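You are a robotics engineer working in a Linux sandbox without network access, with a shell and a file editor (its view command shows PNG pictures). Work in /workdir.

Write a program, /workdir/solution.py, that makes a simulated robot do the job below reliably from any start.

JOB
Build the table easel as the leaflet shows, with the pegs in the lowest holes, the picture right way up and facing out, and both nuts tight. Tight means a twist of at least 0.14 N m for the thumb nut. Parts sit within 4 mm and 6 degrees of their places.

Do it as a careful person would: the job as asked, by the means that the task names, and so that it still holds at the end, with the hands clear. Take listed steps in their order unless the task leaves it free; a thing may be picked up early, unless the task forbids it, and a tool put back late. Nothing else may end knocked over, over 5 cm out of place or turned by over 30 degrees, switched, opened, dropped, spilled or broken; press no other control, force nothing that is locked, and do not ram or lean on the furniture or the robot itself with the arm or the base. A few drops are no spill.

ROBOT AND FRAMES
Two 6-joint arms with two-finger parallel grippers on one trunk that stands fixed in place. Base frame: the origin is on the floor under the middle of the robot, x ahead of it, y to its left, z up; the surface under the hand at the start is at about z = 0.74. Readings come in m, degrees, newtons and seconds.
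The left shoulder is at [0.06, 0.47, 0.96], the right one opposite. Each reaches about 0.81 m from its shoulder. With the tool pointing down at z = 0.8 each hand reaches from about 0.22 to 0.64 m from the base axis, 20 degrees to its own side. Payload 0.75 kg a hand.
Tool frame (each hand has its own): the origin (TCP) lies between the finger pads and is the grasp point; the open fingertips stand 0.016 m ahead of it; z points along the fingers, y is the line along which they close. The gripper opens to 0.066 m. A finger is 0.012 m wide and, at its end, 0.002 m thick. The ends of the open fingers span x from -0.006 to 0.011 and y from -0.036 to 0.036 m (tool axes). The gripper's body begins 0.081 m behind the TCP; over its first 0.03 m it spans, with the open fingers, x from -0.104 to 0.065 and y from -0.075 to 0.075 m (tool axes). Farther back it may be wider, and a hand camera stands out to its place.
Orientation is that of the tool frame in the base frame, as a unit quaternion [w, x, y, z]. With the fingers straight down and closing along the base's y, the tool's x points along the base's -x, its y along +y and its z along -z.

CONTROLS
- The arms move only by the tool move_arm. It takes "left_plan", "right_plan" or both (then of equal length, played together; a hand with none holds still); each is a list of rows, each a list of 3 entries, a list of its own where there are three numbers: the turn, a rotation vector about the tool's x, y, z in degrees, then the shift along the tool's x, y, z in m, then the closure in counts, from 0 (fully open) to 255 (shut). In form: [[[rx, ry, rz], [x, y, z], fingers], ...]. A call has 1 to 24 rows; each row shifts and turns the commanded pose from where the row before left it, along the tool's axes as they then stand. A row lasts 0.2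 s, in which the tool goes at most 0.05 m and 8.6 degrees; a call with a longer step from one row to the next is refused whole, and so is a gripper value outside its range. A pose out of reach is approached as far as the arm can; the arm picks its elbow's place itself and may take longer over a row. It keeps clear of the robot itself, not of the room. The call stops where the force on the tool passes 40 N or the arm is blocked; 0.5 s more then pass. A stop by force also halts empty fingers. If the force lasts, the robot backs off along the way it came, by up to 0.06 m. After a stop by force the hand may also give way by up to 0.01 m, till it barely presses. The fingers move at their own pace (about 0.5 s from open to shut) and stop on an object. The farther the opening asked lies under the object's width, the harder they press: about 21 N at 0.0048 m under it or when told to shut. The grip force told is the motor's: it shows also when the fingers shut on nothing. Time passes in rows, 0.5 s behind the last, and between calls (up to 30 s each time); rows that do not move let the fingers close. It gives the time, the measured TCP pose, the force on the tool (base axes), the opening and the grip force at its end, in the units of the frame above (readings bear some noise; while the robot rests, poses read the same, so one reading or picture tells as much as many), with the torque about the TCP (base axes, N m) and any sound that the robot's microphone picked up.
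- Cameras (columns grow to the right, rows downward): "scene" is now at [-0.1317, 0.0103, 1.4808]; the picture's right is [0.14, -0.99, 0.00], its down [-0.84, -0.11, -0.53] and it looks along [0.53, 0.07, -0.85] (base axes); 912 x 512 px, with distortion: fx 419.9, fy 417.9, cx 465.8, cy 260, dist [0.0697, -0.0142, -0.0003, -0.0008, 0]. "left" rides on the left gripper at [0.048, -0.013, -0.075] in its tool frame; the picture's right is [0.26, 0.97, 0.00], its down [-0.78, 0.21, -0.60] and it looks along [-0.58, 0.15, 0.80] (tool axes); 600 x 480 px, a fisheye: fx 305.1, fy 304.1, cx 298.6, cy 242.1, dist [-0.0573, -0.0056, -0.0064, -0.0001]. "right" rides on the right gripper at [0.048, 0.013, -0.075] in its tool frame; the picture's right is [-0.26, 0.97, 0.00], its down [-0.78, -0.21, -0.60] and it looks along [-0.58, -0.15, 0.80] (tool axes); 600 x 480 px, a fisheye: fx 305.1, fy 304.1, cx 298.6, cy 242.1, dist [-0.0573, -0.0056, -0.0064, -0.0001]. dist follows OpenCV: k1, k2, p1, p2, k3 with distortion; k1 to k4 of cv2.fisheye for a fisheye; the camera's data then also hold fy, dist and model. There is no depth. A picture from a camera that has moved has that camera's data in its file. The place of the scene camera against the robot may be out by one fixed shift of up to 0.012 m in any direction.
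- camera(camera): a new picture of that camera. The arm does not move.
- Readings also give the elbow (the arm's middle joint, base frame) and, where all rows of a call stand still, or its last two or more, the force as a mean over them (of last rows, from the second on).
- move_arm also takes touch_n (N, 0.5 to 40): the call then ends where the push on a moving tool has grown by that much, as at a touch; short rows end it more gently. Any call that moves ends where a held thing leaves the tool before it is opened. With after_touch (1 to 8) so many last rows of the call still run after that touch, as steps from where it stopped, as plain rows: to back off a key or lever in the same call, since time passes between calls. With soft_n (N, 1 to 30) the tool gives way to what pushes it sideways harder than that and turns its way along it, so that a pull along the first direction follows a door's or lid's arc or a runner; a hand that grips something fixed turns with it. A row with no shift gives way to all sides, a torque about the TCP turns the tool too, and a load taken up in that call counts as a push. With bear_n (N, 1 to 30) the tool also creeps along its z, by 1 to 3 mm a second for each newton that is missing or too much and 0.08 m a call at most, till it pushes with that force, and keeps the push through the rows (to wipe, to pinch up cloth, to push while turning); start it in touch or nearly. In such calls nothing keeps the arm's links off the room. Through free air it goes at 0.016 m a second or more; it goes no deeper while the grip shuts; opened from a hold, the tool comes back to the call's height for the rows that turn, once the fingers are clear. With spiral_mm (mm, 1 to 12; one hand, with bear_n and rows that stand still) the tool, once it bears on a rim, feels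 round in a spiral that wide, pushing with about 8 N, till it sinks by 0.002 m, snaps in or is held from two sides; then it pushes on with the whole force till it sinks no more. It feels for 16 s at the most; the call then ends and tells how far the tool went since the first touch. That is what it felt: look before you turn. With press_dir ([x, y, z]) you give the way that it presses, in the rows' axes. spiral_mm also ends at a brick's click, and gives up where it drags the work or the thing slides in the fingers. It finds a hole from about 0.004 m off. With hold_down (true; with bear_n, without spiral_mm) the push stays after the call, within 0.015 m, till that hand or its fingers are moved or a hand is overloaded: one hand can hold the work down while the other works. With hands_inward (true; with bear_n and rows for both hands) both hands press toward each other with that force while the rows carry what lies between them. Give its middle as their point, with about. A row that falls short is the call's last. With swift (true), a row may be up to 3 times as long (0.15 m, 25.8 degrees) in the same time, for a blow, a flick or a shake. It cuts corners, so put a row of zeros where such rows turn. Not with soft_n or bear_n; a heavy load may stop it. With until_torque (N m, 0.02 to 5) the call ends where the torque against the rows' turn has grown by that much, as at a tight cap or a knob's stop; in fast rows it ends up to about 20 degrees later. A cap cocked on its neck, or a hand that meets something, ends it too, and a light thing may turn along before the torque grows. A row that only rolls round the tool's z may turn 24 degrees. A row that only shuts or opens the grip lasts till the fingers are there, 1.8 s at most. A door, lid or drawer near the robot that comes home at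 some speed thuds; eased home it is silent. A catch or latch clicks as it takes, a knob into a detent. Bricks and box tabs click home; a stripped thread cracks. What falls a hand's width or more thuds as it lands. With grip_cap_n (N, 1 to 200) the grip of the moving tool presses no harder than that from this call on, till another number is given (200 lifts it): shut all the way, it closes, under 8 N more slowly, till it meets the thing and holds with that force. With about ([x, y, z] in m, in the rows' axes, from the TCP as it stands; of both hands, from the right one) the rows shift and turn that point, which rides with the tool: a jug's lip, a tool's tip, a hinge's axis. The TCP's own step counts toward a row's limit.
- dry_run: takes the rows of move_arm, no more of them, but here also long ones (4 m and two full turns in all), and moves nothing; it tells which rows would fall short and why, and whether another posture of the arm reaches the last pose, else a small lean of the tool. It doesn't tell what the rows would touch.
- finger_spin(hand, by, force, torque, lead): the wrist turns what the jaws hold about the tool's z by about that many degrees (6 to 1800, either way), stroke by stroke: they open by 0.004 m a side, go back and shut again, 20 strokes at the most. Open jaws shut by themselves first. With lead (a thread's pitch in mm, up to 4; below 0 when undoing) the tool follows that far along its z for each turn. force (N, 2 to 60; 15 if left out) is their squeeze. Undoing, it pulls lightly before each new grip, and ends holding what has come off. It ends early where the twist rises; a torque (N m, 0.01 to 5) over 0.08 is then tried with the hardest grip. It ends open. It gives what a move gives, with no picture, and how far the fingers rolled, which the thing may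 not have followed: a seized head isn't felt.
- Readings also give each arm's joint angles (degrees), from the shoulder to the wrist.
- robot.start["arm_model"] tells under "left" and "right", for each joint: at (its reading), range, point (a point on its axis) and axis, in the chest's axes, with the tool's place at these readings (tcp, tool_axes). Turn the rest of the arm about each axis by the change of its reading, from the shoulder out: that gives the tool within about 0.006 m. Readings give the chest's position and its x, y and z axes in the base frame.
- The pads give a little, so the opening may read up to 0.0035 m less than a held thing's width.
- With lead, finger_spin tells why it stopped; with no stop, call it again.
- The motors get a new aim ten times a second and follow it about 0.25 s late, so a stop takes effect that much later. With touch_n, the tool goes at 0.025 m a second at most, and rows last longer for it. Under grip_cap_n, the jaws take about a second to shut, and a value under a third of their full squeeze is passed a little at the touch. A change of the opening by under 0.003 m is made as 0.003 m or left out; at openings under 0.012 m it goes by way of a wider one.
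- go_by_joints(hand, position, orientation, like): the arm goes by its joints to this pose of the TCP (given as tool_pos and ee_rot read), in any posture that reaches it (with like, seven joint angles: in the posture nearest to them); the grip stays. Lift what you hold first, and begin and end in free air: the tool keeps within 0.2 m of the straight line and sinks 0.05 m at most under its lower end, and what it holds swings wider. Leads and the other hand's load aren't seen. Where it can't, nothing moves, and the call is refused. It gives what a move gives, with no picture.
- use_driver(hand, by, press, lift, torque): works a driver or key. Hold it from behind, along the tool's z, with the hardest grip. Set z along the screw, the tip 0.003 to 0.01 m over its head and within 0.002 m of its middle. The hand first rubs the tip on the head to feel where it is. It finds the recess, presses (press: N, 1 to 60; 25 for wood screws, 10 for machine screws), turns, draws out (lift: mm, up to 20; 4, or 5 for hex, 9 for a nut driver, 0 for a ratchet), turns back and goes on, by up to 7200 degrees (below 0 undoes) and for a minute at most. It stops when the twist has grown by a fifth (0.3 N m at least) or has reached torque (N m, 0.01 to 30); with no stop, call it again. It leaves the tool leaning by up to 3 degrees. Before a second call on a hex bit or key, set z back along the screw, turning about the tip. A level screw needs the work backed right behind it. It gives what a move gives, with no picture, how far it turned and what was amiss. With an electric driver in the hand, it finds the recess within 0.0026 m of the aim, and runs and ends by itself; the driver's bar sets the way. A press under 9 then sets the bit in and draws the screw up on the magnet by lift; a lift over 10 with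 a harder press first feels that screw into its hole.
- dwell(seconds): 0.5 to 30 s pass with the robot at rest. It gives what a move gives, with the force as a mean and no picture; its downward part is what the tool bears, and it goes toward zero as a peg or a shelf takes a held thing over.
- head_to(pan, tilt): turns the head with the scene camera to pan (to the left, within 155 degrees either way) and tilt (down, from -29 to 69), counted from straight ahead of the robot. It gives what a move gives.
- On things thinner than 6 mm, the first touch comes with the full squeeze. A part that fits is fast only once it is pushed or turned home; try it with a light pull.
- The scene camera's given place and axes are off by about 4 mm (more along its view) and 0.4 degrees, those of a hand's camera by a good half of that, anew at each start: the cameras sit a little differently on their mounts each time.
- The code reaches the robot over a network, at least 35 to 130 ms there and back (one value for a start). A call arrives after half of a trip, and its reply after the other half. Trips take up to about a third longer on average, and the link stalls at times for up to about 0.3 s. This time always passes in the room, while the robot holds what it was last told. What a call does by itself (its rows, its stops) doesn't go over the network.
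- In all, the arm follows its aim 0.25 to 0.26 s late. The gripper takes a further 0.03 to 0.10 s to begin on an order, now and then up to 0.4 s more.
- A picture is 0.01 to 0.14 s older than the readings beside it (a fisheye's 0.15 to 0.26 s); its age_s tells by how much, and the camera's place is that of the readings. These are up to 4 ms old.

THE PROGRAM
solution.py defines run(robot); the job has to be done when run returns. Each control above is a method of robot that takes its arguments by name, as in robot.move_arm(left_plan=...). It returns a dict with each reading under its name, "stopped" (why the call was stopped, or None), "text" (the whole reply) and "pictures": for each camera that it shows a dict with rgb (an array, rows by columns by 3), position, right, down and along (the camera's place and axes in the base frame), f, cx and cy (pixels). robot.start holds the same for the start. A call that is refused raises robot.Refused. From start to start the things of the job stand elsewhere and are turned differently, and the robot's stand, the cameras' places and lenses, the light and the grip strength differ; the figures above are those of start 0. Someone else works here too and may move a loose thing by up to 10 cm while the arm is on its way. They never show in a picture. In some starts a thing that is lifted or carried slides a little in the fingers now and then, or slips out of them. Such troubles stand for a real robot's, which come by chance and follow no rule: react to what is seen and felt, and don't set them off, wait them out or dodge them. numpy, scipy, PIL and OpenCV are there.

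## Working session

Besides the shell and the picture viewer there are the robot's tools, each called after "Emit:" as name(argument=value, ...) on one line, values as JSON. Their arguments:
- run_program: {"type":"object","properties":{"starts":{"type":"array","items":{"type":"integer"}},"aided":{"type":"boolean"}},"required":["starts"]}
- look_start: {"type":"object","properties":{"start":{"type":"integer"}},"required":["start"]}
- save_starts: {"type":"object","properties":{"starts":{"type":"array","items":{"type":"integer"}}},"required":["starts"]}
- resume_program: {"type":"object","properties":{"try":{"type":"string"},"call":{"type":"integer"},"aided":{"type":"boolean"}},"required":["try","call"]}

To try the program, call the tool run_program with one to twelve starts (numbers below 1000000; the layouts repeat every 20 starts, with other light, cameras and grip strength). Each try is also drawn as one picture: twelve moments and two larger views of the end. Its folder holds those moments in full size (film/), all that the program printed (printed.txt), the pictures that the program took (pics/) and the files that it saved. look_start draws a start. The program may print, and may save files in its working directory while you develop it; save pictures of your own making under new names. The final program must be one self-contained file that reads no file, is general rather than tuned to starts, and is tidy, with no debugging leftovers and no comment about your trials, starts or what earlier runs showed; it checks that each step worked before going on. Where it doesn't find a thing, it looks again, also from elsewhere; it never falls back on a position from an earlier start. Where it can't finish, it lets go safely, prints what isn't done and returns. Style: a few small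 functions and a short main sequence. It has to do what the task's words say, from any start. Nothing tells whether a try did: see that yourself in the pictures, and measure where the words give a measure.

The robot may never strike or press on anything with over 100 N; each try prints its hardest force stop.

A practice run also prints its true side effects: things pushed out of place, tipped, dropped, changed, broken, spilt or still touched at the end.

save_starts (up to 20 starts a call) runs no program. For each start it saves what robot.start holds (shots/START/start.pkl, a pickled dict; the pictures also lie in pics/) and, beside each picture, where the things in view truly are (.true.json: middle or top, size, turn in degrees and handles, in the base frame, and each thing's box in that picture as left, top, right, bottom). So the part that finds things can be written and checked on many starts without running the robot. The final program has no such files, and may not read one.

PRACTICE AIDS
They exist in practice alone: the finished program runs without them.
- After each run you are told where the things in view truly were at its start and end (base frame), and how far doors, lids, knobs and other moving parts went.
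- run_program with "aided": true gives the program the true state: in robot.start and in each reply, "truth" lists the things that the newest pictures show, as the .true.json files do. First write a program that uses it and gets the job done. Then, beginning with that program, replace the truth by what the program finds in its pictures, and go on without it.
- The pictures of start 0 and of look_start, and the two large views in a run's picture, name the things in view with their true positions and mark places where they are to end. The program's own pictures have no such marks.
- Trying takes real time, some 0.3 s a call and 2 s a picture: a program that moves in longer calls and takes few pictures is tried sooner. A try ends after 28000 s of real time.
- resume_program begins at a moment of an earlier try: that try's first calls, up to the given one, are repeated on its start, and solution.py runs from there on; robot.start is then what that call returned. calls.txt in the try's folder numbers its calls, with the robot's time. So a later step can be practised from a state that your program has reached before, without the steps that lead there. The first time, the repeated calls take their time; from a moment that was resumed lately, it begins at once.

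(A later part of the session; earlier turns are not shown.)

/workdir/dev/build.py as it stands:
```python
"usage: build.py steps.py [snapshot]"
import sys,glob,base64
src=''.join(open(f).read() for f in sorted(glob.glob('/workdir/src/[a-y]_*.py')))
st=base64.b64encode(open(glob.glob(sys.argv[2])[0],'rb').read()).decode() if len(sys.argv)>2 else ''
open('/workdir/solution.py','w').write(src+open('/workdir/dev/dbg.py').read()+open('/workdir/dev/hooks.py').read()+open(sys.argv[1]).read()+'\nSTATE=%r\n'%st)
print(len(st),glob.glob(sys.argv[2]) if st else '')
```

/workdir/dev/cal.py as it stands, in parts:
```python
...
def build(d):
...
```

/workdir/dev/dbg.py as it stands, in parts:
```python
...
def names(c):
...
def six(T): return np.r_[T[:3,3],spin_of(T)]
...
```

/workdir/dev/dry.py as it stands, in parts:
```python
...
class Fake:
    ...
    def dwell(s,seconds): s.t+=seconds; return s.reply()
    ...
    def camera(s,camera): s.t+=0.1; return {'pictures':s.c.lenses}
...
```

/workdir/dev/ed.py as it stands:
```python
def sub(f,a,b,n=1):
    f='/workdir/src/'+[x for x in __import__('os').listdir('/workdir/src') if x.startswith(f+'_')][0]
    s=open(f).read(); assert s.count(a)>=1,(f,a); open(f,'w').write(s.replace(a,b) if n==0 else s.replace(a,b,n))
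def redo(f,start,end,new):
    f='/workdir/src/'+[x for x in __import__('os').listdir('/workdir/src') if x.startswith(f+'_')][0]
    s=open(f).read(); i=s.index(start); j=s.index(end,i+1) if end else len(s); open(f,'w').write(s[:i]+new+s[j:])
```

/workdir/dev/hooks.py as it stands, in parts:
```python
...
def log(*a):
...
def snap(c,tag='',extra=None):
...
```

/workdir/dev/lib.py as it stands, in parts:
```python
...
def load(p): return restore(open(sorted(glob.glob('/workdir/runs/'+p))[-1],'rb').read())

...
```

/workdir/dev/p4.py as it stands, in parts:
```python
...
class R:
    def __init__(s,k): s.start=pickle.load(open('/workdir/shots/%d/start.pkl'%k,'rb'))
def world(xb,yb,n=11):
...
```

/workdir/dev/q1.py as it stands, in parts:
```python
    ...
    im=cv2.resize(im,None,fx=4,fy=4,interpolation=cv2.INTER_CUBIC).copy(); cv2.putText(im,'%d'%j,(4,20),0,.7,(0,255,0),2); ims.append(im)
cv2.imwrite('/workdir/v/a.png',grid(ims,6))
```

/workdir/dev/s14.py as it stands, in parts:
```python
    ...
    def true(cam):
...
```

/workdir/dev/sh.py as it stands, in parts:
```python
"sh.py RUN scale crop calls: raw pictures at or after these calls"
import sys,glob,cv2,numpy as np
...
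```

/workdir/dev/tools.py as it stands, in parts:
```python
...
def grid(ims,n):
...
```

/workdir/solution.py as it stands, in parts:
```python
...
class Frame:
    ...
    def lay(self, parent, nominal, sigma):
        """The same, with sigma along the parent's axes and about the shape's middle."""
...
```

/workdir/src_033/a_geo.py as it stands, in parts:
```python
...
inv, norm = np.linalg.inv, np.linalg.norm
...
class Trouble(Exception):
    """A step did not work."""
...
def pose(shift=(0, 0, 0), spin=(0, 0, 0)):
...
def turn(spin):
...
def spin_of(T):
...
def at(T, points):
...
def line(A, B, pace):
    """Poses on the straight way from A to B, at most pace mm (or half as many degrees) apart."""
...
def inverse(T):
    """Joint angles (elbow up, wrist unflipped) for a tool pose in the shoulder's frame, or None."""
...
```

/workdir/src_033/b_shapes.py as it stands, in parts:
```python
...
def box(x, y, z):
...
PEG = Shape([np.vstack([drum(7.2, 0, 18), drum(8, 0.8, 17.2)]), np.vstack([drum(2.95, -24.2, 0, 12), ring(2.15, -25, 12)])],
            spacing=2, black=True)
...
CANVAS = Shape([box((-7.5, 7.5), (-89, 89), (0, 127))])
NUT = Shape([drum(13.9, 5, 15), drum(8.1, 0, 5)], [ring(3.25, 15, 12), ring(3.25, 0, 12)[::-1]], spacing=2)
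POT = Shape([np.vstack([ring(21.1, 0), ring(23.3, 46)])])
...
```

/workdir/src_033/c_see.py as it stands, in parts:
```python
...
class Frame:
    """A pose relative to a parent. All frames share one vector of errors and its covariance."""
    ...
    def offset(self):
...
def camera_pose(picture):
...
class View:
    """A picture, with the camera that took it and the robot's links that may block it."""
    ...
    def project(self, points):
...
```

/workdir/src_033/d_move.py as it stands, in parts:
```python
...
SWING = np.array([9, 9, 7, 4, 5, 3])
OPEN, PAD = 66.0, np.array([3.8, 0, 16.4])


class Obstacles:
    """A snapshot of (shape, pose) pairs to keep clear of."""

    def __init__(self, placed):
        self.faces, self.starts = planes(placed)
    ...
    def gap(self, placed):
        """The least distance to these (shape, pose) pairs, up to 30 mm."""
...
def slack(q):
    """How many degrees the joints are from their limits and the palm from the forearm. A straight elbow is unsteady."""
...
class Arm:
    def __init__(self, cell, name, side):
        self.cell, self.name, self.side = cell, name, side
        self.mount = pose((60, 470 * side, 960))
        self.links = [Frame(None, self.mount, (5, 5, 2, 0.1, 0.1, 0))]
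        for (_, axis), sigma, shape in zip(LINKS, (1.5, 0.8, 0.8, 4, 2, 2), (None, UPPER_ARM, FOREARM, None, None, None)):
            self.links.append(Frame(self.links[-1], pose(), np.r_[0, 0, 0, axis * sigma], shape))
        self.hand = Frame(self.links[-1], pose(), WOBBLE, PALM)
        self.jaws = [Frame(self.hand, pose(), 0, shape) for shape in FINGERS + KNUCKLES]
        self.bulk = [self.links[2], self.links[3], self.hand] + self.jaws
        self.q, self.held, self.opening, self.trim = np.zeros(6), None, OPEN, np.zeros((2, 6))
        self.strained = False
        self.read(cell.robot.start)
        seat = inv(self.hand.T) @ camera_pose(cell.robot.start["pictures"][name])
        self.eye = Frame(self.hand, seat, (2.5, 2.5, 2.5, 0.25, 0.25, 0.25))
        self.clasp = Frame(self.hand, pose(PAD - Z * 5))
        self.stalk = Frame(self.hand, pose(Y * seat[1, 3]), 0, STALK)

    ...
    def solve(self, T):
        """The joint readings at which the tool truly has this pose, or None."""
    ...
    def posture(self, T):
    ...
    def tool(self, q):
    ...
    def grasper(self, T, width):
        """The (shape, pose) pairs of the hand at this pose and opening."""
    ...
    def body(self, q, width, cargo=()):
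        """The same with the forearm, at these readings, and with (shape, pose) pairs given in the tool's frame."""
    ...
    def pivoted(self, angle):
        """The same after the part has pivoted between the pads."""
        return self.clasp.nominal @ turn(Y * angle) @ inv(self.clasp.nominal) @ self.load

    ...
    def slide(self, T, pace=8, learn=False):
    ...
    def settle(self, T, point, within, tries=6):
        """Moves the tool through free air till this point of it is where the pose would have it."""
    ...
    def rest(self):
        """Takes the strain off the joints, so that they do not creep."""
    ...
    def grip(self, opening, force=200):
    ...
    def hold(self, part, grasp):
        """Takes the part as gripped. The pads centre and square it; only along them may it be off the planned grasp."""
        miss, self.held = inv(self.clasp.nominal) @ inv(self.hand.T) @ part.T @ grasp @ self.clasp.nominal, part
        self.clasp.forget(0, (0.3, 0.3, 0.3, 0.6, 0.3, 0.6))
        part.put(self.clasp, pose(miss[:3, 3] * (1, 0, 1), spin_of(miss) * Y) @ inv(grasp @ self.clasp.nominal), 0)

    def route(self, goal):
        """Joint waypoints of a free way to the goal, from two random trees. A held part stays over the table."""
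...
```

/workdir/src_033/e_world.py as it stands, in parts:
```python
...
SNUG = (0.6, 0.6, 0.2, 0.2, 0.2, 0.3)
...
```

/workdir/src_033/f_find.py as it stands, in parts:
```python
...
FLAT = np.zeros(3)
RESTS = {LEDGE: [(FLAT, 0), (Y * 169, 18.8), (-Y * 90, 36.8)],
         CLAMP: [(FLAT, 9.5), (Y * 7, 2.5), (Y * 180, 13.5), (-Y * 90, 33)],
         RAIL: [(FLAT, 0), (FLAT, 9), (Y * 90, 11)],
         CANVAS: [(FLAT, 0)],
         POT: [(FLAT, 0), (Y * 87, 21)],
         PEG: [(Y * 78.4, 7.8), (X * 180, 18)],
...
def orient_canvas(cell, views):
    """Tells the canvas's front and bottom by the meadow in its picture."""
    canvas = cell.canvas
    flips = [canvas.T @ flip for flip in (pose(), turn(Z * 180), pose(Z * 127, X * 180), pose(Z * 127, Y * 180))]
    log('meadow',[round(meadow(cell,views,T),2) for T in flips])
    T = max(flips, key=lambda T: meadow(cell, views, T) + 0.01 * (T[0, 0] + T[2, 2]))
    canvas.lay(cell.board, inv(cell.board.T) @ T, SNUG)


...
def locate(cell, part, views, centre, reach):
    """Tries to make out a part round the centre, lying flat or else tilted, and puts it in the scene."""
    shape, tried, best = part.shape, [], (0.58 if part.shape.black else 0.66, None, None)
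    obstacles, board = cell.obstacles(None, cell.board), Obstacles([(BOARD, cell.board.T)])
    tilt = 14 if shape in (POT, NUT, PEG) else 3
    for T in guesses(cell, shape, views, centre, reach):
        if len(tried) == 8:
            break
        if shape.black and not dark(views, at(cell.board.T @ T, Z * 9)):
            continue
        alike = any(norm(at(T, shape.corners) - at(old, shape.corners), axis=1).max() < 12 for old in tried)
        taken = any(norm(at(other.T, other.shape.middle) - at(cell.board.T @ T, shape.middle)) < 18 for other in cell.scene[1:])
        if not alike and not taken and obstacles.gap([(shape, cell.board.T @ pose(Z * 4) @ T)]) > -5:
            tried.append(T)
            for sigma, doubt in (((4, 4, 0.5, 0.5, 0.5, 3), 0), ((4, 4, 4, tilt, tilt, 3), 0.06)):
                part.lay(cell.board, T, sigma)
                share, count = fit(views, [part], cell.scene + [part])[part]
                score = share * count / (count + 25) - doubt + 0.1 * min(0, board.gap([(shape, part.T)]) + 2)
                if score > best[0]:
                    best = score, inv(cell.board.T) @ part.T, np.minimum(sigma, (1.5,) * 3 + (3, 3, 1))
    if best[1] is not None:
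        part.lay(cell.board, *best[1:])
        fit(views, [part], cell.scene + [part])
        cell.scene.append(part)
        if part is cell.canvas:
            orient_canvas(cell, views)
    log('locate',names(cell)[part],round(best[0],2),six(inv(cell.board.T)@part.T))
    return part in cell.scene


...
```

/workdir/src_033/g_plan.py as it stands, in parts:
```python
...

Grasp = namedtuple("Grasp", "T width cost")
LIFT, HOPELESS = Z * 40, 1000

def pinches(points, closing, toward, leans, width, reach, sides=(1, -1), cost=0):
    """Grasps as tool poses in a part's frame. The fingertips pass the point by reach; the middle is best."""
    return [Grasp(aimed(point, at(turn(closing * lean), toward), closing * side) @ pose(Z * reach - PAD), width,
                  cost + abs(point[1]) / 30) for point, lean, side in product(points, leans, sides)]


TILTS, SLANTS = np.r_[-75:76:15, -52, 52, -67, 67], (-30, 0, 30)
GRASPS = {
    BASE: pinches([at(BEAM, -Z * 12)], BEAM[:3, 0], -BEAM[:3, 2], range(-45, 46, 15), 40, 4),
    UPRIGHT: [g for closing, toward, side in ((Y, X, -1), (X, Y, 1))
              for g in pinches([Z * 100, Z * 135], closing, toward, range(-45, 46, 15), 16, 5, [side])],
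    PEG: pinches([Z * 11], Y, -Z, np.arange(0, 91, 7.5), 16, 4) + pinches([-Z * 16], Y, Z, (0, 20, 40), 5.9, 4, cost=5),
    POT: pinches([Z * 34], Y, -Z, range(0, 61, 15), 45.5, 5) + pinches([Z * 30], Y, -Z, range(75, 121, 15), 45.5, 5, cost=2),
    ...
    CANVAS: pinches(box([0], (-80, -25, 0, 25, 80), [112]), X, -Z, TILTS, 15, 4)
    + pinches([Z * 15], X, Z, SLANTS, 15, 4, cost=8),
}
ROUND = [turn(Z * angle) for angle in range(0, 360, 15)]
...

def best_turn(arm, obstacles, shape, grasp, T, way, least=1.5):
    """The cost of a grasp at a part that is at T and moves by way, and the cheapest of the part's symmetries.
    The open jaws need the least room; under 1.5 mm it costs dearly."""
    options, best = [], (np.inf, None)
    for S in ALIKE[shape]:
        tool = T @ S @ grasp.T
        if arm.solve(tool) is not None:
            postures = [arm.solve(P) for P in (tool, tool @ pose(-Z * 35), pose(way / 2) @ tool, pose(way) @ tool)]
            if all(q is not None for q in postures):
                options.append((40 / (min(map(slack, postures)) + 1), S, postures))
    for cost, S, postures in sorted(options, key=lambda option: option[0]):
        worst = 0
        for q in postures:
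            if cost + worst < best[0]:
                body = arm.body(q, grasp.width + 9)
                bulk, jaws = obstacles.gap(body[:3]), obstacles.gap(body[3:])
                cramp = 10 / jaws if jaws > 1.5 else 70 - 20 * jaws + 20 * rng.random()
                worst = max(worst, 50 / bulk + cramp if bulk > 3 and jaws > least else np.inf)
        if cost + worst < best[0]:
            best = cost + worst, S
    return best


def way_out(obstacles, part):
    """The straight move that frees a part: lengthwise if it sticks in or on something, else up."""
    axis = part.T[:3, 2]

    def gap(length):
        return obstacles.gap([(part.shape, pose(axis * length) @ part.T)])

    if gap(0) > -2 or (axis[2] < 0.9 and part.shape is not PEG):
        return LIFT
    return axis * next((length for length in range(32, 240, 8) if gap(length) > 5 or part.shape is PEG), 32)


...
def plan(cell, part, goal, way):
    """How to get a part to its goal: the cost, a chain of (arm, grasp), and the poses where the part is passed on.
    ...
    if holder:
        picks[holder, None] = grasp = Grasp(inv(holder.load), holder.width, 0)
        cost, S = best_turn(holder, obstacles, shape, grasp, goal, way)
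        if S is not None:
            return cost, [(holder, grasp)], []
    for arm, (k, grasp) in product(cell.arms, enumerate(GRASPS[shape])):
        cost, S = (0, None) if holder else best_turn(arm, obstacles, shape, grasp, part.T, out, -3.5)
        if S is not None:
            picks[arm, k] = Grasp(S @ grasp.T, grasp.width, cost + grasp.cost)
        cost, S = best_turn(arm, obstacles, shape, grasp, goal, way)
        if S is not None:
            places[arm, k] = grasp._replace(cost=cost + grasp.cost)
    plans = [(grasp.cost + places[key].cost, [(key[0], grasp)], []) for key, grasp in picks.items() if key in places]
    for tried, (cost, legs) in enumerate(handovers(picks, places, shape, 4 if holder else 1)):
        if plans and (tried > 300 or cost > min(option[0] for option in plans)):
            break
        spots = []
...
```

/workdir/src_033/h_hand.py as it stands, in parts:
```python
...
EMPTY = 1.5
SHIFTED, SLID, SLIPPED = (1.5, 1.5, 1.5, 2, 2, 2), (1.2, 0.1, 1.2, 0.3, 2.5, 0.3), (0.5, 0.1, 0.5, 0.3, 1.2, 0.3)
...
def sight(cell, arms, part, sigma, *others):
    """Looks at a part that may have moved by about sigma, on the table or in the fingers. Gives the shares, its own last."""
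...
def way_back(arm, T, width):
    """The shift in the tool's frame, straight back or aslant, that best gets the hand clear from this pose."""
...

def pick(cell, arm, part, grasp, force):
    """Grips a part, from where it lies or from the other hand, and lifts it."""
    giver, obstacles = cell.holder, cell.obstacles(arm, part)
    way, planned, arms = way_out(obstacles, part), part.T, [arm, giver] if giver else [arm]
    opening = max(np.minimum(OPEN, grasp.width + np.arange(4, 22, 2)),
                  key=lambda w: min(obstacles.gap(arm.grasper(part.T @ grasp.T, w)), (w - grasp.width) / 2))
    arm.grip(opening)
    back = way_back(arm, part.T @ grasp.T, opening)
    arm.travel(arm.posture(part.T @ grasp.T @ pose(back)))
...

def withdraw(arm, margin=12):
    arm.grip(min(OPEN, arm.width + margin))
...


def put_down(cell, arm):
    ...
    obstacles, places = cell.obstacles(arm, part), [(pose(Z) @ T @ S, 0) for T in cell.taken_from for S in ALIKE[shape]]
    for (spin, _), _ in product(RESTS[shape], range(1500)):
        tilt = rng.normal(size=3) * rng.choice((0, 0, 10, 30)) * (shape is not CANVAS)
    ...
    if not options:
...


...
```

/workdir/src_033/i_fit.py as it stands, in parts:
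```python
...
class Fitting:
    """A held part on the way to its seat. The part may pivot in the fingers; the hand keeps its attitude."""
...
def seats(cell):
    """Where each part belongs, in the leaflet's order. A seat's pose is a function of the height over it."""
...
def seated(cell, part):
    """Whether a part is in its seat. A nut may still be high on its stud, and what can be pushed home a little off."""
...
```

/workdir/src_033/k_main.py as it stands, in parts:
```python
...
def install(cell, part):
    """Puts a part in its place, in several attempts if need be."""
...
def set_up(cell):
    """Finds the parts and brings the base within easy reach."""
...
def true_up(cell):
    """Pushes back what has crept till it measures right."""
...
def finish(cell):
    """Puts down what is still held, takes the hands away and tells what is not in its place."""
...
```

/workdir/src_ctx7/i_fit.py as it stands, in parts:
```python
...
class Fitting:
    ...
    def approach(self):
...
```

```bash
cd /workdir; for r in runs/032_start*; do echo $r $(ls $r | grep snap_ | sort -t_ -k2 -n | sed 's/snap_//; s/.pkl//' | grep -B1 -A2 ledge | tr '\n' ' '); grep "plan canvas" $r/log.txt | cut -c1-200; done; cat dev/z34.py; grep -A14 "===== canvas" runs/032_start24/log.txt | cut -c1-170
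```

```text
runs/032_start24 525_in 530_ledge 551_held 596_in
[530 845s] plan canvas 16.8 [('right', array([  0., -77., 110.]), array([ 0. ,  0.9, -0.5]))]
runs/032_start26 564_in 569_ledge 590_held 627_in
[569 911s] plan canvas 19.1 [('right', array([  0., -77., 110.]), array([ 0. ,  0.9, -0.5]))]
runs/032_start29 651_in 656_ledge 676_held 712_in
[656 1072s] plan canvas 19.2 [('right', array([  0., -77., 110.]), array([ 0. ,  0.9, -0.5]))]
runs/032_start30 457_in 462_ledge 486_held 529_in
[462 752s] plan canvas 15.9 [('right', array([  0., -77., 110.]), array([ 0. ,  0.9, -0.5]))]
runs/032_start32 568_in 573_ledge 593_held 638_in
[573 934s] plan canvas 19.4 [('right', array([  0., -77., 110.]), array([ 0. ,  0.9, -0.5]))]
runs/032_start36 577_in 582_ledge 602_held 644_in
[582 955s] plan canvas 20.0 [('right', array([  0., -77., 110.]), array([ 0. ,  0.9, -0.5]))]
runs/032_start38 799_in 804_ledge 824_held 824_trouble
[804 1288s] plan canvas 18.8 [('right', array([  0., -77., 110.]), array([ 0. ,  0.9, -0.5]))]
[838 1359s] plan canvas 10.1 [('right', array([  1., -73., 117.]), array([-0. ,  0.9, -0.5]))]
runs/032_start39 476_in 481_ledge 501_held 545_in
[481 804s] plan canvas 15.2 [('right', array([  0., -77., 110.]), array([ 0. ,  0.9, -0.5]))]
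runs/032_start40 613_in 618_ledge 638_held 676_in
[618 975s] plan canvas 15.4 [('right', array([  0., -77., 110.]), array([ 0. ,  0.9, -0.5]))]
runs/032_start48 778_in 783_ledge 803_held 803_trouble
[783 1508s] plan canvas 15.3 [('right', array([  0., -77., 110.]), array([ 0. ,  0.9, -0.5]))]
[817 1576s] plan canvas 7.8 [('right', array([  0., -74., 110.]), array([-0. ,  0.9, -0.5]))]
runs/032_start53 588_in 593_ledge 618_held 662_in
[593 926s] plan canvas 19.8 [('right', array([  0., -77., 110.]), array([ 0. ,  0.9, -0.5]))]
runs/032_start54 497_in 502_ledge 523_held 561_in
[502 848s] plan canvas 15.9 [('right', array([  0., -77., 110.]), array([ 0. ,  0.9, -0.5]))]
"true end state relative to the uprights, from the last truths"
import pickle,sys,numpy as np
def go(run):
    T=pickle.load(open('/workdir/runs/%s/truth.pkl'%run,'rb'))[-14:]
    out={}
    for call,t,cam,th in T:
        ups=sorted([x for x in th if x['name']=='easel upright' and x['centre'][2]>0.88],key=lambda x:x['centre'][1])
        if len(ups)<2: continue
        a,b=(np.array(u['centre'])*1000 for u in ups); y=(b-a)/np.linalg.norm(b-a); x=np.array([y[1],-y[0],0]); m=(a+b)/2
        out.setdefault('up',[]).append((0,np.linalg.norm(b-a),m[2],max(u['tilt'] for u in ups)))
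        for p in th:
            d=np.array(p['centre'])*1000-m; n=p['name'].split()[-1]
            if n in('peg','nut'): n+=str(int(d@y>0))
            if n in ('peg0','peg1','nut0','nut1','ledge','canvas','bar','rail','pot'): out.setdefault(n,[]).append((d@x,d@y,p['centre'][2]*1000,p['tilt']))
    print(run,' | '.join('%s %s'%(k,' '.join('%.1f'%v for v in np.mean(out[k],0))) for k in ('up','peg0','peg1','ledge','canvas','bar','rail','pot') if k in out), [round(np.mean(out[k],0)[2],1) for k in ('nut0','nut1') if k in out])
for r in sys.argv[1:]: go(r)
[530 845s] ===== canvas Mon Dec 28 17:07:46 2026 cpu 213 rss 329
[530 845s] plan canvas 16.8 [('right', array([  0., -77., 110.]), array([ 0. ,  0.9, -0.5]))]
[540 871s] look ['r'] canvas 0.84
[544 875s] look ['r'] canvas 0.85
[551 883s] look ['r'] canvas 0.88
[562 903s] look ['l', 'r'] base 0.85 easel 0.85 up0 0.88 up1 0.86 canvas 0.89
[562 903s]    seen 41.7 [-18.08  -2.16] [-1.41  0.17  0.42] base [37.07 -1.35  0.07]
[571 911s] look ['l', 'r'] base 0.88 easel 0.84 up0 0.72 up1 0.57 canvas 0.92
[571 911s]    seen 14.4 [ 1.02 -0.6 ] [-0.35 -0.73  0.33] base [36.93 -1.25  0.04]
[573 915s]    at 11.0 [-0.62 -0.4 ]
[574 916s]    fk 2.6 [ 0.18 -0.12]
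[577 916s] look ['l', 'r'] base 0.89 easel 0.90 up0 0.85 up1 0.75 canvas 0.91
[577 916s]    seen 1.9 [-0.21 -0.31] [ 0.07  0.02 -0.56] base [36.81 -1.18  0.01]
[586 924s] look ['l', 'r'] base 0.90 easel 0.89 up0 0.84 up1 0.76 canvas 0.88
[586 924s]    seen 3.2 [ 0.75 -0.28] [-0.09 -0.41  0.03] base [36.81 -1.    0.05]
```

```bash
cd /workdir/dev; export OMP_NUM_THREADS=1; rm -f snap_*_trouble.pkl; cat > e20.py <<'E'
from ed import *
sub('d','''OPEN, PAD = 66.0, np.array([3.8, 0, 16.4])
''','''OPEN, PAD = 66.0, np.array([3.8, 0, 16.4])
CLASP = pose(PAD - Z * 5)


def about_clasp(spin):
    return CLASP @ turn(spin) @ inv(CLASP)
''')
sub('d','self.clasp = Frame(self.hand, pose(PAD - Z * 5))','self.clasp = Frame(self.hand, CLASP)')
sub('d','return self.clasp.nominal @ turn(Y * angle) @ inv(self.clasp.nominal) @ self.load','return about_clasp(Y * angle) @ self.load')
sub('d','miss, self.held = inv(self.clasp.nominal) @ inv(self.hand.T) @ part.T @ grasp @ self.clasp.nominal, part','miss, self.held = inv(self.hand.T @ CLASP) @ part.T @ grasp @ CLASP, part')
sub('d','inv(grasp @ self.clasp.nominal), 0)','inv(grasp @ CLASP), 0)')
sub('f','CANVAS: [(FLAT, 0)],','CANVAS: [(FLAT, 0)] + [(Y * 90, height) for height in (7.5, 20, 32)],')
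sub('f','0.01 * (T[0, 0] + T[2, 2])','0.01 * (T[1, 1] + T[2, 2])')
sub('f','tilt = 14 if shape in (POT, NUT, PEG) else 3','tilt = 14 if shape in (POT, NUT, PEG) else 7 if shape is CANVAS else 3')
sub('g','Grasp = namedtuple("Grasp", "T width cost")','Grasp = namedtuple("Grasp", "T width cost tipping", defaults=[0])')
sub('g','sides=(1, -1), cost=0):','sides=(1, -1), cost=0, tipping=0):')
sub('g','cost + abs(point[1]) / 30) for','cost + abs(point[1]) / 30, tipping) for')
sub('g','''    + pinches([Z * 15], X, Z, SLANTS, 15, 4, cost=8),
''','''    + [g for points, toward in ((box([0], [-76], (22, 63, 105)), Y), (box([0], [76], (22, 63, 105)), -Y),
                                (box([0], (-70, 0, 70), [13]), Z), (box([0], (-70, 0, 70), [114]), -Z))
       for g in pinches(points, X, toward, (-25, 0, 25), 15, 4, cost=8, tipping=35)],
''')
sub('g','''def best_turn(arm,''','''def tip_for(grasp, tool):
    """The spin by which a hand whose jaws close upright is tipped off the table. It straightens as it lifts."""
    return X * round(tool[2, 1]) * np.clip(30 + 60 * tool[2, 2], 0, grasp.tipping)


def best_turn(arm,''')
sub('g','''        if arm.solve(tool) is not None:
            postures = [arm.solve(P) for P in (tool, tool @ pose(-Z * 35), pose(way / 2) @ tool, pose(way) @ tool)]
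''','''        first, half = (tool @ about_clasp(tip_for(grasp, tool) * share) for share in (1, 0.5))
        if arm.solve(first) is not None:
            postures = [arm.solve(P) for P in (first, first @ pose(-Z * 35), pose(way / 2) @ half, pose(way) @ tool)]
''')
sub('g','''    if gap(0) > -2 or (axis''','''    if part.shape is CANVAS and axis[2] < 0.9:
        return 2 * LIFT
    if gap(0) > -2 or (axis''')
sub('g','picks[arm, k] = Grasp(S @ grasp.T, grasp.width, cost + grasp.cost)','picks[arm, k] = grasp._replace(T=S @ grasp.T, cost=cost + grasp.cost)')
redo('h','def pick(','def withdraw','''def approach(cell, arm, part, grasp):
    """Brings the open jaws round a part, with two looks on the way."""
    giver, obstacles, planned = cell.holder, cell.obstacles(arm, part), part.T
    opening = max(np.minimum(OPEN, grasp.width + np.arange(4, 22, 2)),
                  key=lambda w: min(obstacles.gap(arm.grasper(part.T @ grasp.T, w)), (w - grasp.width) / 2))
    arm.grip(opening)
    back = way_back(arm, part.T @ grasp.T, opening)
    arm.travel(arm.posture(part.T @ grasp.T @ pose(back)))
    for share, sigma in ((0.45, SLID if giver else SHIFTED), (0, SLIPPED if giver else 0.4)):
        sight(cell, [arm, giver] if giver else [arm], part, sigma)
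        if not giver and any(norm((stray.T - part.T)[:3, 3]) < 250 for stray in cell.strays):
            raise Trouble("a thing beside it has been moved")
        if norm(spin_of(inv(planned) @ part.T)) > 12 or obstacles.gap(arm.grasper(part.T @ grasp.T, opening)[:2]) < 1:
            raise Trouble("it does not lie as it seemed")
        arm.settle(part.T @ grasp.T @ pose(back * share), PAD, 1 + 2 * share)
    if norm(at(inv(part.T @ grasp.T) @ arm.hand.T, PAD) - PAD) > 4:
        raise Trouble("the fingers do not get at it")
    arm.rest()


def pick(cell, arm, part, grasp, force):
    """Grips a part, from where it lies or from the other hand, and lifts it."""
    giver, way = cell.holder, way_out(cell.obstacles(arm, part), part)
    tip = FLAT if giver else tip_for(grasp, part.T @ grasp.T)
    approach(cell, arm, part, grasp._replace(T=grasp.T @ about_clasp(tip), width=grasp.width + norm(tip) / 3))
    arm.grip(0, force)
    if not max(EMPTY, grasp.width - 5.5) < arm.width < grasp.width + 2.5 + norm(tip) / 2:
        raise Trouble("the fingers missed it")
    arm.hold(part, grasp.T)
    if giver:
        giver.held = None
        withdraw(giver)
    else:
        cell.taken_from = [part.T] if way is LIFT else []
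        arm.slide(pose(way) @ arm.hand.T @ about_clasp(-tip), 5)
    sight(cell, [arm, giver] if giver else [arm], part, SLID)


''')
sub('h','''product(RESTS[shape], range(1500)):''','''product(RESTS[shape][:1 if shape is CANVAS else None], range(1500)):''')
E
python e20.py
cat > s20.py <<'E'
import resource,os
def arm_drop(c,target,row,nth=0):
    send0,travel0=Arm.send,Arm.travel; st={'in':False,'n':nth}
    def travel(a,goal):
        if a.held is target: st['in']=st['n']==0; st['n']-=1
        try: travel0(a,goal)
        finally: st['in']=False
    def send(a,rows,**o):
        if st['in']:
            st['in']=False; send0(a,rows[:row],**o); log('===== drop',six(inv(c.board.T)@target.T),'of',len(rows))
            a.grip(min(OPEN,a.width+10)); a.grip(0); c.robot.dwell(seconds=1); r=c.robot.camera(camera='scene')
            for t in r.get('truth',[]): log('truth',t['name'],at(inv(c.board.T),np.array(t['centre'])*1000),t.get('turn'),t.get('tilt'))
            raise Trouble('it slipped')
        send0(a,rows,**o)
    Arm.send,Arm.travel=send,travel
def steps(c):
    if not STATE: set_up(c)
    N={v:k for k,v in names(c).items()}
    for n,row,nth in DROPS: arm_drop(c,N[n],row,nth)
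    try:
        for part in list(seats(c))[:LAST]:
            log('=====',names(c)[part],time.ctime(),'cpu %.0f'%time.process_time(),'rss %.0f'%(resource.getrusage(0).ru_maxrss/1e3))
            if not (STATE and part.shape is not NUT and seated(c,part)): install(c,part)
            if part.shape is NUT:
                log('===== true',time.ctime()); snap(c,'tight')
                true_up(c)
    except Trouble as trouble: print('Not done:',trouble); log('GAVE UP',trouble)
    finish(c)
    for p in seats(c): log('  end',names(c)[p],six(offset(c,p)))
    c.robot.camera(camera='scene')
    log('done',time.ctime())
E
cat > mk.sh <<'E'
#!/bin/bash
# mk.sh SNAPSHOT LAST DROPS
cd /workdir/dev; (cat s20.py; echo "LAST=$2"; echo "DROPS=$3"; echo "$4") > s21.py
if [ -z "$1" ]; then python build.py s21.py; else python build.py s21.py "../runs/$1"; fi
E
chmod +x mk.sh; cat > z40.py <<'E'
from lib import *
c=load('032_start30/snap_486_held.pkl'); a=c.right; part=c.canvas
seat=seats(c)[part]; f=Fitting(c,a,part,seat); q=a.posture(f.tool(seat.entry+25,f.tip,-X*15))
path=a.route(q); way=[q for a_,b in zip(path,path[1:]) for q in np.linspace(a_,b,int(norm((b-a_)*SWING)/22)+2)[1:]]
for k,q in enumerate(way): print(k,six(inv(c.board.T)@a.tool(q)@a.load))
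a.held=None; c.park=lambda a:0
goal=seat.pose(0)
for T in [pose((122,-275,30),Z*-5)@turn(-Y*90),pose((135,-265,24))@turn(Y*88),pose((122,-220,30))@turn(X*10)@turn(-Y*90),pose((-20,-340,7.5))@turn(-Y*90)]:
    part.lay(c.board,T,SNUG); t=time.time()
    try:
        cost,legs,spots=plan(c,part,goal,goal[:3,2]*24); print(round(cost,1),[(a.name,at(g.T,PAD).round(),g.T[:3,2].round(1),g.tipping) for a,g in legs],time.time()-t)
    except Trouble as e: print(e)
E
python z40.py
```

```text
0 [ 143.29 -259.73   54.18    0.44   -0.35   -2.12]
1 [ 162.83 -251.62   74.33    1.68   -0.39   -5.34]
2 [ 181.14 -243.28   96.18    3.21   -0.33   -8.44]
3 [ 198.11 -234.77  119.65    5.     -0.17  -11.42]
4 [ 213.66 -226.13  144.69    7.06    0.09  -14.24]
5 [ 227.68 -217.44  171.2     9.37    0.48  -16.9 ]
6 [ 240.11 -208.77  199.11   11.9     1.    -19.37]
7 [ 250.85 -200.17  228.34   14.65    1.64  -21.63]
8 [ 259.84 -191.75  258.78   17.6     2.43  -23.68]
9 [ 267.01 -183.56  290.33   20.72    3.37  -25.5 ]
10 [ 272.3  -175.71  322.89   23.99    4.46  -27.07]
11 [ 275.66 -168.28  356.35   27.4     5.71  -28.39]
12 [ 277.07 -161.37  390.58   30.92    7.11  -29.43]
13 [ 259.13 -139.49  384.85   28.94    5.76  -25.93]
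14 [ 240.55 -118.77  379.05   27.03    4.38  -22.4 ]
15 [221.4  -99.23 373.19  25.19   2.96 -18.84]
16 [201.75 -80.86 367.29  23.42   1.52 -15.27]
17 [181.67 -63.68 361.35  21.73   0.05 -11.67]
18 [161.24 -47.67 355.4   20.1   -1.45  -8.05]
19 [140.52 -32.83 349.45  18.54  -2.97  -4.41]
20 [119.59 -19.14 343.51  17.04  -4.52  -0.76]
21 [ 98.51  -6.6  337.6   15.6   -6.09   2.9 ]
22 [ 77.34   4.82 331.72  14.23  -7.69   6.57]
23 [ 56.14  15.14 325.89  12.91  -9.3   10.25]
24 [ 34.97  24.4  320.13  11.66 -10.94  13.93]
25 [ 13.89  32.6  314.44  10.46 -12.59  17.62]
26 [ -7.07  39.8  308.85   9.32 -14.27  21.31]
27 [-27.84  46.02 303.35   8.23 -15.96  25.  ]
28 [-48.38  51.3  297.96   7.2  -17.68  28.69]
29 [-38.23  48.61 281.76   6.5  -14.7   25.67]
30 [-28.4   45.16 265.22   5.78 -11.75  22.61]
31 [-18.93  40.95 248.38   5.04  -8.82  19.51]
32 [ -9.87  35.98 231.26   4.27  -5.91  16.37]
33 [ -1.27  30.23 213.88   3.47  -3.03  13.19]
34 [  6.81  23.71 196.27   2.65  -0.17   9.97]
35 [ 14.33  16.43 178.45   1.81   2.67   6.71]
36 [ 21.23   8.38 160.45   0.94   5.47   3.41]
37 [ 27.46  -0.42 142.32   0.05   8.25   0.08]
no grasp serves
no grasp serves
no grasp serves
no grasp serves
```

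```bash
cd /workdir/dev; export OMP_NUM_THREADS=1; cat > z41.py <<'E'
from lib import *
c=load('032_start30/snap_486_held.pkl'); a=c.right; part=c.canvas
a.held=None
print(six(c.board.T))
for T in [pose((122,-275,30),Z*-5)@turn(-Y*90),pose((135,-265,24))@turn(Y*88)]:
    part.lay(c.board,T,SNUG); obstacles=c.obstacles(None,part); print('----')
    for arm in c.arms:
      for g in GRASPS[CANVAS]:
        if not g.tipping: continue
        tool=part.T@g.T
        first,half=(tool@about_clasp(tip_for(g,tool)*s) for s in (1,.5))
        Ps=(first,first@pose(-Z*35),pose(LIFT)@half,pose(2*LIFT)@tool)
        qs=[arm.solve(P) for P in Ps]
        raw=[inverse(inv(arm.links[0].T)@P) for P in Ps]
        if qs[0] is not None:
            print(arm.name,at(inv(c.board.T)@tool,PAD).round(),tool[:3,2].round(1),round(tool[2,1]),[None if q is None else (round(slack(q)),round(float(obstacles.gap(arm.body(q,g.width+9)[:3]))),round(float(obstacles.gap(arm.body(q,g.width+9)[3:])))) for q in qs],None if raw[3] is None else raw[3].round())
E
python z41.py
```

```text
[390.57  45.67 750.44  -0.     0.    -0.11]
----
left [  67. -198.   30.] [ 0.3 -0.9 -0. ] -1 [(1, -34, -1), (7, -27, -7), (4, -33, 6), (3, -33, -1)] [ -52.   63.   66. -152.   42.   69.]
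left [  25. -194.   30.] [ 0.3 -0.9 -0. ] 1 [(3, -10, -1), (6, -10, -2), (9, -10, 6), (8, -7, 6)] [ -56.   58.   77. -161.   46. -104.]
left [  25. -194.   30.] [ 0.3 -0.9 -0. ] -1 [(4, -21, -2), (6, -21, -5), (9, -18, 2), (8, -20, 0)] [ -55.   58.   76. -159.   46.   76.]
left [  18. -197.   30.] [ 0.9 -0.5 -0. ] 1 [(0, 1, -6), (7, 9, 11), (2, 1, 22), (1, -4, 30)] [-73.  65.  61. 122.  54. -47.]
left [  18. -197.   30.] [ 0.9 -0.5 -0. ] -1 [(1, -3, -6), (8, 8, 11), (3, -3, 21), (2, -2, 30)] [-72.  64.  64. 124.  54. 132.]
right [  95. -345.   30.] [ 0.5  0.9 -0. ] 1 [(22, -15, 17), (22, -30, 3), (22, -9, 29), (22, 5, 30)] [ -3.  41. 126. 117.  84. -78.]
right [  95. -345.   30.] [ 0.5  0.9 -0. ] -1 [(22, -12, 17), (20, -30, 5), (23, -7, 30), (23, 5, 30)] [ -2.  40. 127. 117.  84. 101.]
right [  94. -345.   30.] [ 0.1  1.  -0. ] 1 [(18, -21, 17), (19, -38, -4), (18, -15, 26), (18, 1, 30)] [ -6.  47. 105.  89.  90. -62.]
right [  94. -345.   30.] [ 0.1  1.  -0. ] -1 [(19, -21, 17), (19, -37, -4), (19, -14, 27), (19, 1, 30)] [ -6.  46. 107.  89.  90. 117.]
right [  92. -345.   30.] [-0.3  0.9  0. ] 1 [(14, -19, 17), (14, -32, -1), (12, -13, 28), (9, 2, 30)] [ -3.  57.  80.  73. 106. -49.]
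right [  92. -345.   30.] [-0.3  0.9  0. ] -1 [(14, -20, 17), (14, -36, -3), (13, -14, 26), (2, 0, 30)] [ -4.  56.  82.  72. 106. 130.]
right [  55. -342.   30.] [ 0.5  0.9 -0. ] 1 [(17, -12, 15), (13, -30, 6), (16, -5, 26), (16, 5, 30)] [ -2.  39. 134. 118.  87. -84.]
right [  55. -342.   30.] [ 0.5  0.9 -0. ] -1 [(16, -9, 13), (12, -30, 9), (14, -3, 26), (15, 5, 30)] [ -2.  39. 136. 118.  87.  95.]
right [  53. -341.   30.] [ 0.1  1.  -0. ] 1 [(20, -18, 17), (21, -34, -1), (20, -11, 28), (20, 4, 30)] [ -6.  44. 115.  89.  90. -68.]
right [  53. -341.   30.] [ 0.1  1.  -0. ] -1 [(21, -17, 17), (21, -34, 0), (21, -11, 28), (20, 5, 30)] [ -6.  43. 117.  89.  90. 110.]
right [  51. -341.   30.] [-0.3  0.9  0. ] 1 [(16, -15, 17), (16, -32, 2), (16, -9, 30), (15, 5, 30)] [ -3.  52.  92.  71. 103. -56.]
right [  51. -341.   30.] [-0.3  0.9  0. ] -1 [(17, -17, 17), (16, -32, 1), (16, -11, 30), (7, 4, 30)] [ -3.  51.  94.  71. 103. 123.]
right [  13. -338.   30.] [ 0.5  0.9 -0. ] 1 [(9, -11, -7), (5, -30, 10), (7, -2, 26), (8, 5, 30)] [ -2.  39. 142. 118.  90. -91.]
right [  13. -338.   30.] [ 0.5  0.9 -0. ] -1 [(7, -5, -7), (3, -30, 13), (6, 1, 25), (7, 5, 30)] [ -1.  39. 144. 119.  91.  88.]
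right [  11. -338.   30.] [ 0.1  1.  -0. ] 1 [(22, -14, -6), (23, -32, 3), (22, -8, 27), (22, 5, 30)] [ -6.  41. 124.  89.  90. -75.]
right [  11. -338.   30.] [ 0.1  1.  -0. ] -1 [(23, -14, -6), (22, -30, 3), (23, -7, 28), (22, 5, 30)] [ -6.  41. 126.  89.  90. 104.]
right [   9. -338.   30.] [-0.3  0.9  0. ] 1 [(19, -12, -5), (18, -32, 6), (18, -5, 27), (18, 5, 30)] [ -3.  47. 103.  70. 101. -63.]
right [   9. -338.   30.] [-0.3  0.9  0. ] -1 [(19, -13, -5), (19, -30, 4), (19, -7, 26), (12, 5, 30)] [ -3.  47. 105.  69. 101. 116.]
right [   6. -337.   30.] [ 0.9 -0.5 -0. ] 1 [(22, 7, -7), (22, 9, 11), (22, 6, 22), (22, -12, 30)] [  64.   41.  124.  -86.   91. -105.]
right [   6. -337.   30.] [ 0.9 -0.5 -0. ] -1 [(22, 7, -7), (22, 24, 11), (22, 8, 21), (22, -10, 30)] [ 64.  41. 122. -86.  91.  74.]
right [   6. -335.   30.] [ 1.  -0.1 -0. ] 1 [(8, 7, -7), (5, 15, 11), (7, 3, 24), (8, -12, 30)] [  61.   39.  142. -114.   90.  -89.]
right [   6. -335.   30.] [ 1.  -0.1 -0. ] -1 [(10, 7, -7), (6, 15, 11), (9, 3, 24), (9, -12, 30)] [  62.   39.  141. -113.   90.   90.]
right [  12. -267.   30.] [ 0.9 -0.5 -0. ] 1 [(19, 7, -7), (19, 16, 11), (19, 11, 21), (19, -7, 30)] [  68.   45.  109.  -83.   93. -115.]
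right [  12. -267.   30.] [ 0.9 -0.5 -0. ] -1 [(19, 7, -7), (19, 24, 11), (19, 8, 20), (19, -4, 30)] [ 68.  46. 107. -83.  94.  63.]
right [  12. -265.   30.] [ 1.  -0.1 -0. ] 1 [(21, 7, -7), (18, 18, 11), (20, 3, 23), (21, -12, 30)] [  66.   40.  129. -108.   86. -100.]
right [  12. -265.   30.] [ 1.  -0.1 -0. ] -1 [(23, 7, -7), (20, 16, 11), (22, 3, 23), (22, -12, 30)] [  67.   40.  128. -108.   86.   79.]
right [  12. -264.   30.] [ 0.9  0.3 -0. ] 1 [(9, 7, -7), (3, 24, 11), (6, 7, 23), (6, -12, 30)] [  54.   39.  144. -146.   92.  -89.]
right [  12. -264.   30.] [ 0.9  0.3 -0. ] -1 [(10, 7, -7), (4, 19, 11), (7, 7, 23), (7, -12, 30)] [  55.   39.  143. -145.   91.   91.]
right [  18. -197.   30.] [ 0.9 -0.5 -0. ] 1 [(16, 1, -6), (16, 9, 11), (16, 1, 22), (12, -4, 30)] [  71.   52.   91.  -81.   96. -126.]
right [  18. -197.   30.] [ 0.9 -0.5 -0. ] -1 [(16, -3, -6), (15, 8, 11), (15, -3, 21), (13, -2, 30)] [ 70.  53.  89. -82.  96.  52.]
right [  19. -196.   30.] [ 1.  -0.1 -0. ] 1 [(20, 7, -6), (21, 20, 11), (20, 5, 23), (20, -12, 30)] [  70.   44.  115. -104.   84. -111.]
right [  19. -196.   30.] [ 1.  -0.1 -0. ] -1 [(20, 7, -6), (20, 23, 11), (20, 7, 23), (20, -12, 30)] [  70.   44.  113. -103.   84.   68.]
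right [  18. -194.   30.] [ 0.9  0.3 -0. ] 1 [(22, 7, -6), (16, 24, 11), (19, 8, 21), (19, -12, 30)] [  61.   39.  131. -138.   83.  -96.]
right [  18. -194.   30.] [ 0.9  0.3 -0. ] -1 [(23, 7, -6), (17, 23, 11), (20, 8, 22), (20, -12, 30)] [  62.   40.  130. -137.   83.   83.]
----
right [ 155. -337.   25.] [-0.4  0.9 -0. ] -1 [(2, -13, 11), (2, -13, 7), None, None] [ -2.  71.  49.  75. 112. 146.]
right [ 155. -337.   25.] [-0.4  0.9 -0. ] 1 [(1, -4, 11), (0, -9, 9), None, None] [ -1.  73.  45.  76. 113. -32.]
right [ 157. -337.   25.] [ 0.  1. -0.] -1 [(15, -12, 11), (15, -36, 5), (13, -7, 30), (11, -1, 30)] [ -4.  56.  84.  87.  93. 128.]
right [ 157. -337.   25.] [ 0.  1. -0.] 1 [(14, -12, 11), (14, -37, 5), (12, -7, 30), (10, -1, 30)] [ -4.  56.  82.  87.  93. -50.]
right [ 159. -337.   25.] [0.4 0.9 0. ] -1 [(19, -8, 11), (20, -34, 10), (19, -3, 30), (19, -5, 30)] [ -2.  47. 109. 112.  81. 111.]
right [ 159. -337.   25.] [0.4 0.9 0. ] 1 [(18, -10, 11), (19, -34, 8), (19, -6, 30), (19, -4, 30)] [ -2.  47. 107. 111.  81. -68.]
right [ 198. -337.   26.] [ 0.  1. -0.] -1 [(9, -12, 17), (11, -30, 5), (7, -6, 30), (5, 0, 30)] [ -4.  61.  71.  88.  93. 136.]
right [ 198. -337.   26.] [ 0.  1. -0.] 1 [(8, -12, 19), (10, -26, 5), (6, -6, 30), (4, 1, 30)] [ -4.  62.  68.  88.  93. -42.]
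right [ 200. -337.   26.] [0.4 0.9 0. ] -1 [(17, -8, 15), (18, -33, 10), (17, -3, 30), (16, -3, 30)] [ -2.  50.  98. 111.  79. 117.]
right [ 200. -337.   26.] [0.4 0.9 0. ] 1 [(16, -10, 16), (17, -33, 8), (17, -5, 30), (15, -3, 30)] [ -2.  51.  96. 110.  78. -61.]
right [ 240. -337.   28.] [ 0.  1. -0.] -1 [(2, -3, 23), (4, -1, 16), None, None] [ -4.  69.  52.  88.  93. 147.]
right [ 240. -337.   28.] [ 0.  1. -0.] 1 [(0, 10, 23), (2, 15, 16), None, None] [ -3.  71.  48.  88.  93. -31.]
right [ 242. -337.   28.] [0.4 0.9 0. ] -1 [(14, -2, 21), (15, -26, 9), (14, 0, 30), (11, -2, 30)] [ -2.  55.  87. 109.  76. 125.]
right [ 242. -337.   28.] [0.4 0.9 0. ] 1 [(14, -2, 23), (15, -27, 8), (13, -2, 30), (11, -1, 30)] [ -2.  55.  84. 109.  76. -54.]
right [ 152. -335.   25.] [ 1. -0.  0.] -1 [(21, -5, 0), (23, -4, 12), (22, 2, 12), (22, 8, 29)] [  36.   44.  123. -143.   81.   82.]
right [ 152. -335.   25.] [ 1. -0.  0.] 1 [(21, -5, 0), (23, -4, 14), (22, 2, 12), (22, 12, 30)] [  35.   43.  124. -144.   82.  -97.]
right [ 152. -337.   25.] [ 0.9 -0.4  0. ] -1 [(18, -16, -2), (19, -4, 5), (19, -13, 13), (18, -4, 29)] [  45.   48.  106. -109.   83.   67.]
right [ 152. -337.   25.] [ 0.9 -0.4  0. ] 1 [(19, -16, -2), (19, -5, 5), (19, -14, 12), (19, -4, 30)] [  45.   48.  108. -109.   83. -112.]
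right [ 152. -265.   25.] [ 1. -0.  0.] -1 [(19, -7, -2), (20, -4, 6), (20, -7, 13), (20, -3, 30)] [  45.   46.  113. -133.   77.   75.]
right [ 152. -265.   25.] [ 1. -0.  0.] 1 [(19, -8, -2), (21, -4, 5), (20, -8, 14), (20, -4, 30)] [  44.   46.  114. -134.   78. -104.]
right [ 152. -267.   25.] [ 0.9 -0.4  0. ] -1 [(16, -7, -2), (16, -6, 8), (16, -7, 13), (13, 0, 30)] [  51.   53.   92. -102.   84.   57.]
right [ 152. -267.   25.] [ 0.9 -0.4  0. ] 1 [(16, -6, -3), (17, -4, 8), (16, -7, 11), (14, 1, 30)] [  51.   52.   94. -103.   84. -121.]
right [ 152. -193.   25.] [0.9 0.4 0. ] -1 [(15, -12, -2), (15, -4, 10), (9, -9, 15), (6, -1, 30)] [  41.   46.  113. -163.   72.   83.]
right [ 152. -193.   25.] [0.9 0.4 0. ] 1 [(13, -16, -2), (13, -4, 10), (7, -9, 15), (5, -1, 30)] [  40.   46.  114. -164.   72.  -96.]
right [ 152. -195.   25.] [ 1. -0.  0.] -1 [(17, -19, 0), (18, -16, 12), (17, -20, 15), (16, -19, 30)] [  52.   50.  100. -125.   74.   66.]
right [ 152. -195.   25.] [ 1. -0.  0.] 1 [(17, -6, 0), (18, -4, 11), (18, 2, 14), (16, 4, 30)] [  51.   50.  102. -126.   74. -113.]
right [ 152. -197.   25.] [ 0.9 -0.4  0. ] -1 [(10, -22, 0), (13, -22, 13), (8, -20, 18), (6, -22, 30)] [ 56.  60.  75. -97.  85.  46.]
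right [ 152. -197.   25.] [ 0.9 -0.4  0. ] 1 [(11, -4, -1), (13, -10, 13), (10, -6, 18), (7, -6, 30)] [  56.   59.   77.  -98.   85. -132.]
```

```bash
cd /workdir; ls shots | tr '\n' ' '; cat > dev/q2.py <<'E'
import glob,json,numpy as np
for s in sorted(map(int,[d.split('/')[-1] for d in glob.glob('/workdir/shots/*')]))[:20]:
    T={}
    for f in glob.glob('/workdir/shots/%d/pics/*.true.json'%s):
        j=json.load(open(f)); j=j if isinstance(j,list) else j.get('things',j)
        for t in j: T[t['name']+str(np.round(t.get('centre',t.get('top')),2))]=t
    base=[t for t in T.values() if 'base' in t['name']][0]; b=np.array(base['centre'])*1000-(30,0,0)
    print(s,b.round(),[(t['name'],(np.array(t.get('centre',t.get('top')))*1000-(b[0],b[1],749)).round().tolist(),(np.array(t['size'])*1000).round().tolist()) for t in T.values() if not any(w in t['name'] for w in ('easel','peg','nut','canvas','pot','ledge','bar','rail'))])
E
python dev/q2.py | cut -c1-700
```

```text
0 1 10 11 12 13 14 15 16 17 18 19 2 3 4 5 6 7 8 9 0 [339.  50. 776.] [('blue tray', [260.0, -185.0, 3.0], [100.0, 130.0, 25.0])]
1 [389. -50. 776.] [('blue tray', [260.0, -185.0, 3.0], [100.0, 130.0, 25.0])]
2 [339. -50. 776.] [('blue tray', [260.0, -185.0, 3.0], [100.0, 130.0, 25.0])]
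3 [439. -50. 776.] []
4 [439.   0. 776.] [('blue tray', [260.0, -185.0, 3.0], [100.0, 130.0, 25.0])]
5 [489. -50. 776.] []
6 [489. -50. 776.] []
7 [489. -50. 776.] []
8 [339.   0. 776.] []
9 [489. -50. 776.] []
10 [389.  50. 776.] [('blue tray', [260.0, -185.0, 3.0], [100.0, 130.0, 25.0])]
11 [489. -50. 776.] [('blue tray', [260.0, -185.0, 3.0], [100.0, 130.0, 25.0])]
12 [489.   0. 776.] []
13 [489. -50. 776.] []
14 [389.  50. 776.] [('blue tray', [260.0, -185.0, 3.0], [100.0, 130.0, 25.0])]
15 [439. -50. 776.] []
16 [489. -50. 776.] []
17 [389. -50. 776.] [('blue tray', [260.0, -185.0, 3.0], [100.0, 130.0, 25.0])]
18 [489. -50. 776.] []
19 [339.   0. 776.] [('blue tray', [260.0, -185.0, 3.0], [100.0, 130.0, 25.0])]
```

```bash
cd /workdir/dev; export OMP_NUM_THREADS=1; cat > q3.py <<'E'
from lib import *
ims=[]
for s in range(20):
    st=pickle.load(open('/workdir/shots/%d/start.pkl'%s,'rb'))
    T={}
    for f in glob.glob('/workdir/shots/%d/pics/*.true.json'%s):
        j=json.load(open(f)); j=j if isinstance(j,list) else j.get('things',j)
        for t in j: T[t['name']]=t
    b=np.array([t for t in T.values() if 'base' in t['name']][0]['centre'])*1000-(30,0,0); b[2]=740
    p=st['pictures']['scene']; v=View(p,None,None); v.fixed=camera_pose(p),[]
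    xs,ys=np.arange(500,-250,-2.),np.arange(-300,-1000,-2.)
    P=np.stack(np.broadcast_arrays(xs[:,None],ys[None],0*xs[:,None]),-1)+b
    im=cv2.remap(np.ascontiguousarray(p['rgb'][...,::-1]),v.project(P).astype(np.float32),None,cv2.INTER_LINEAR)
    for y in (-470,-550,-650): cv2.line(im,(int((-300-y)/2),0),(int((-300-y)/2),400),(0,255,0),1)
    cv2.line(im,(0,250),(400,250),(0,255,0),1); cv2.putText(im,str(s),(4,20),0,.7,(0,0,255),2); ims.append(im)
cv2.imwrite('/workdir/v/a.png',grid(ims,5))
E
python q3.py
```

```text
(no output)
```

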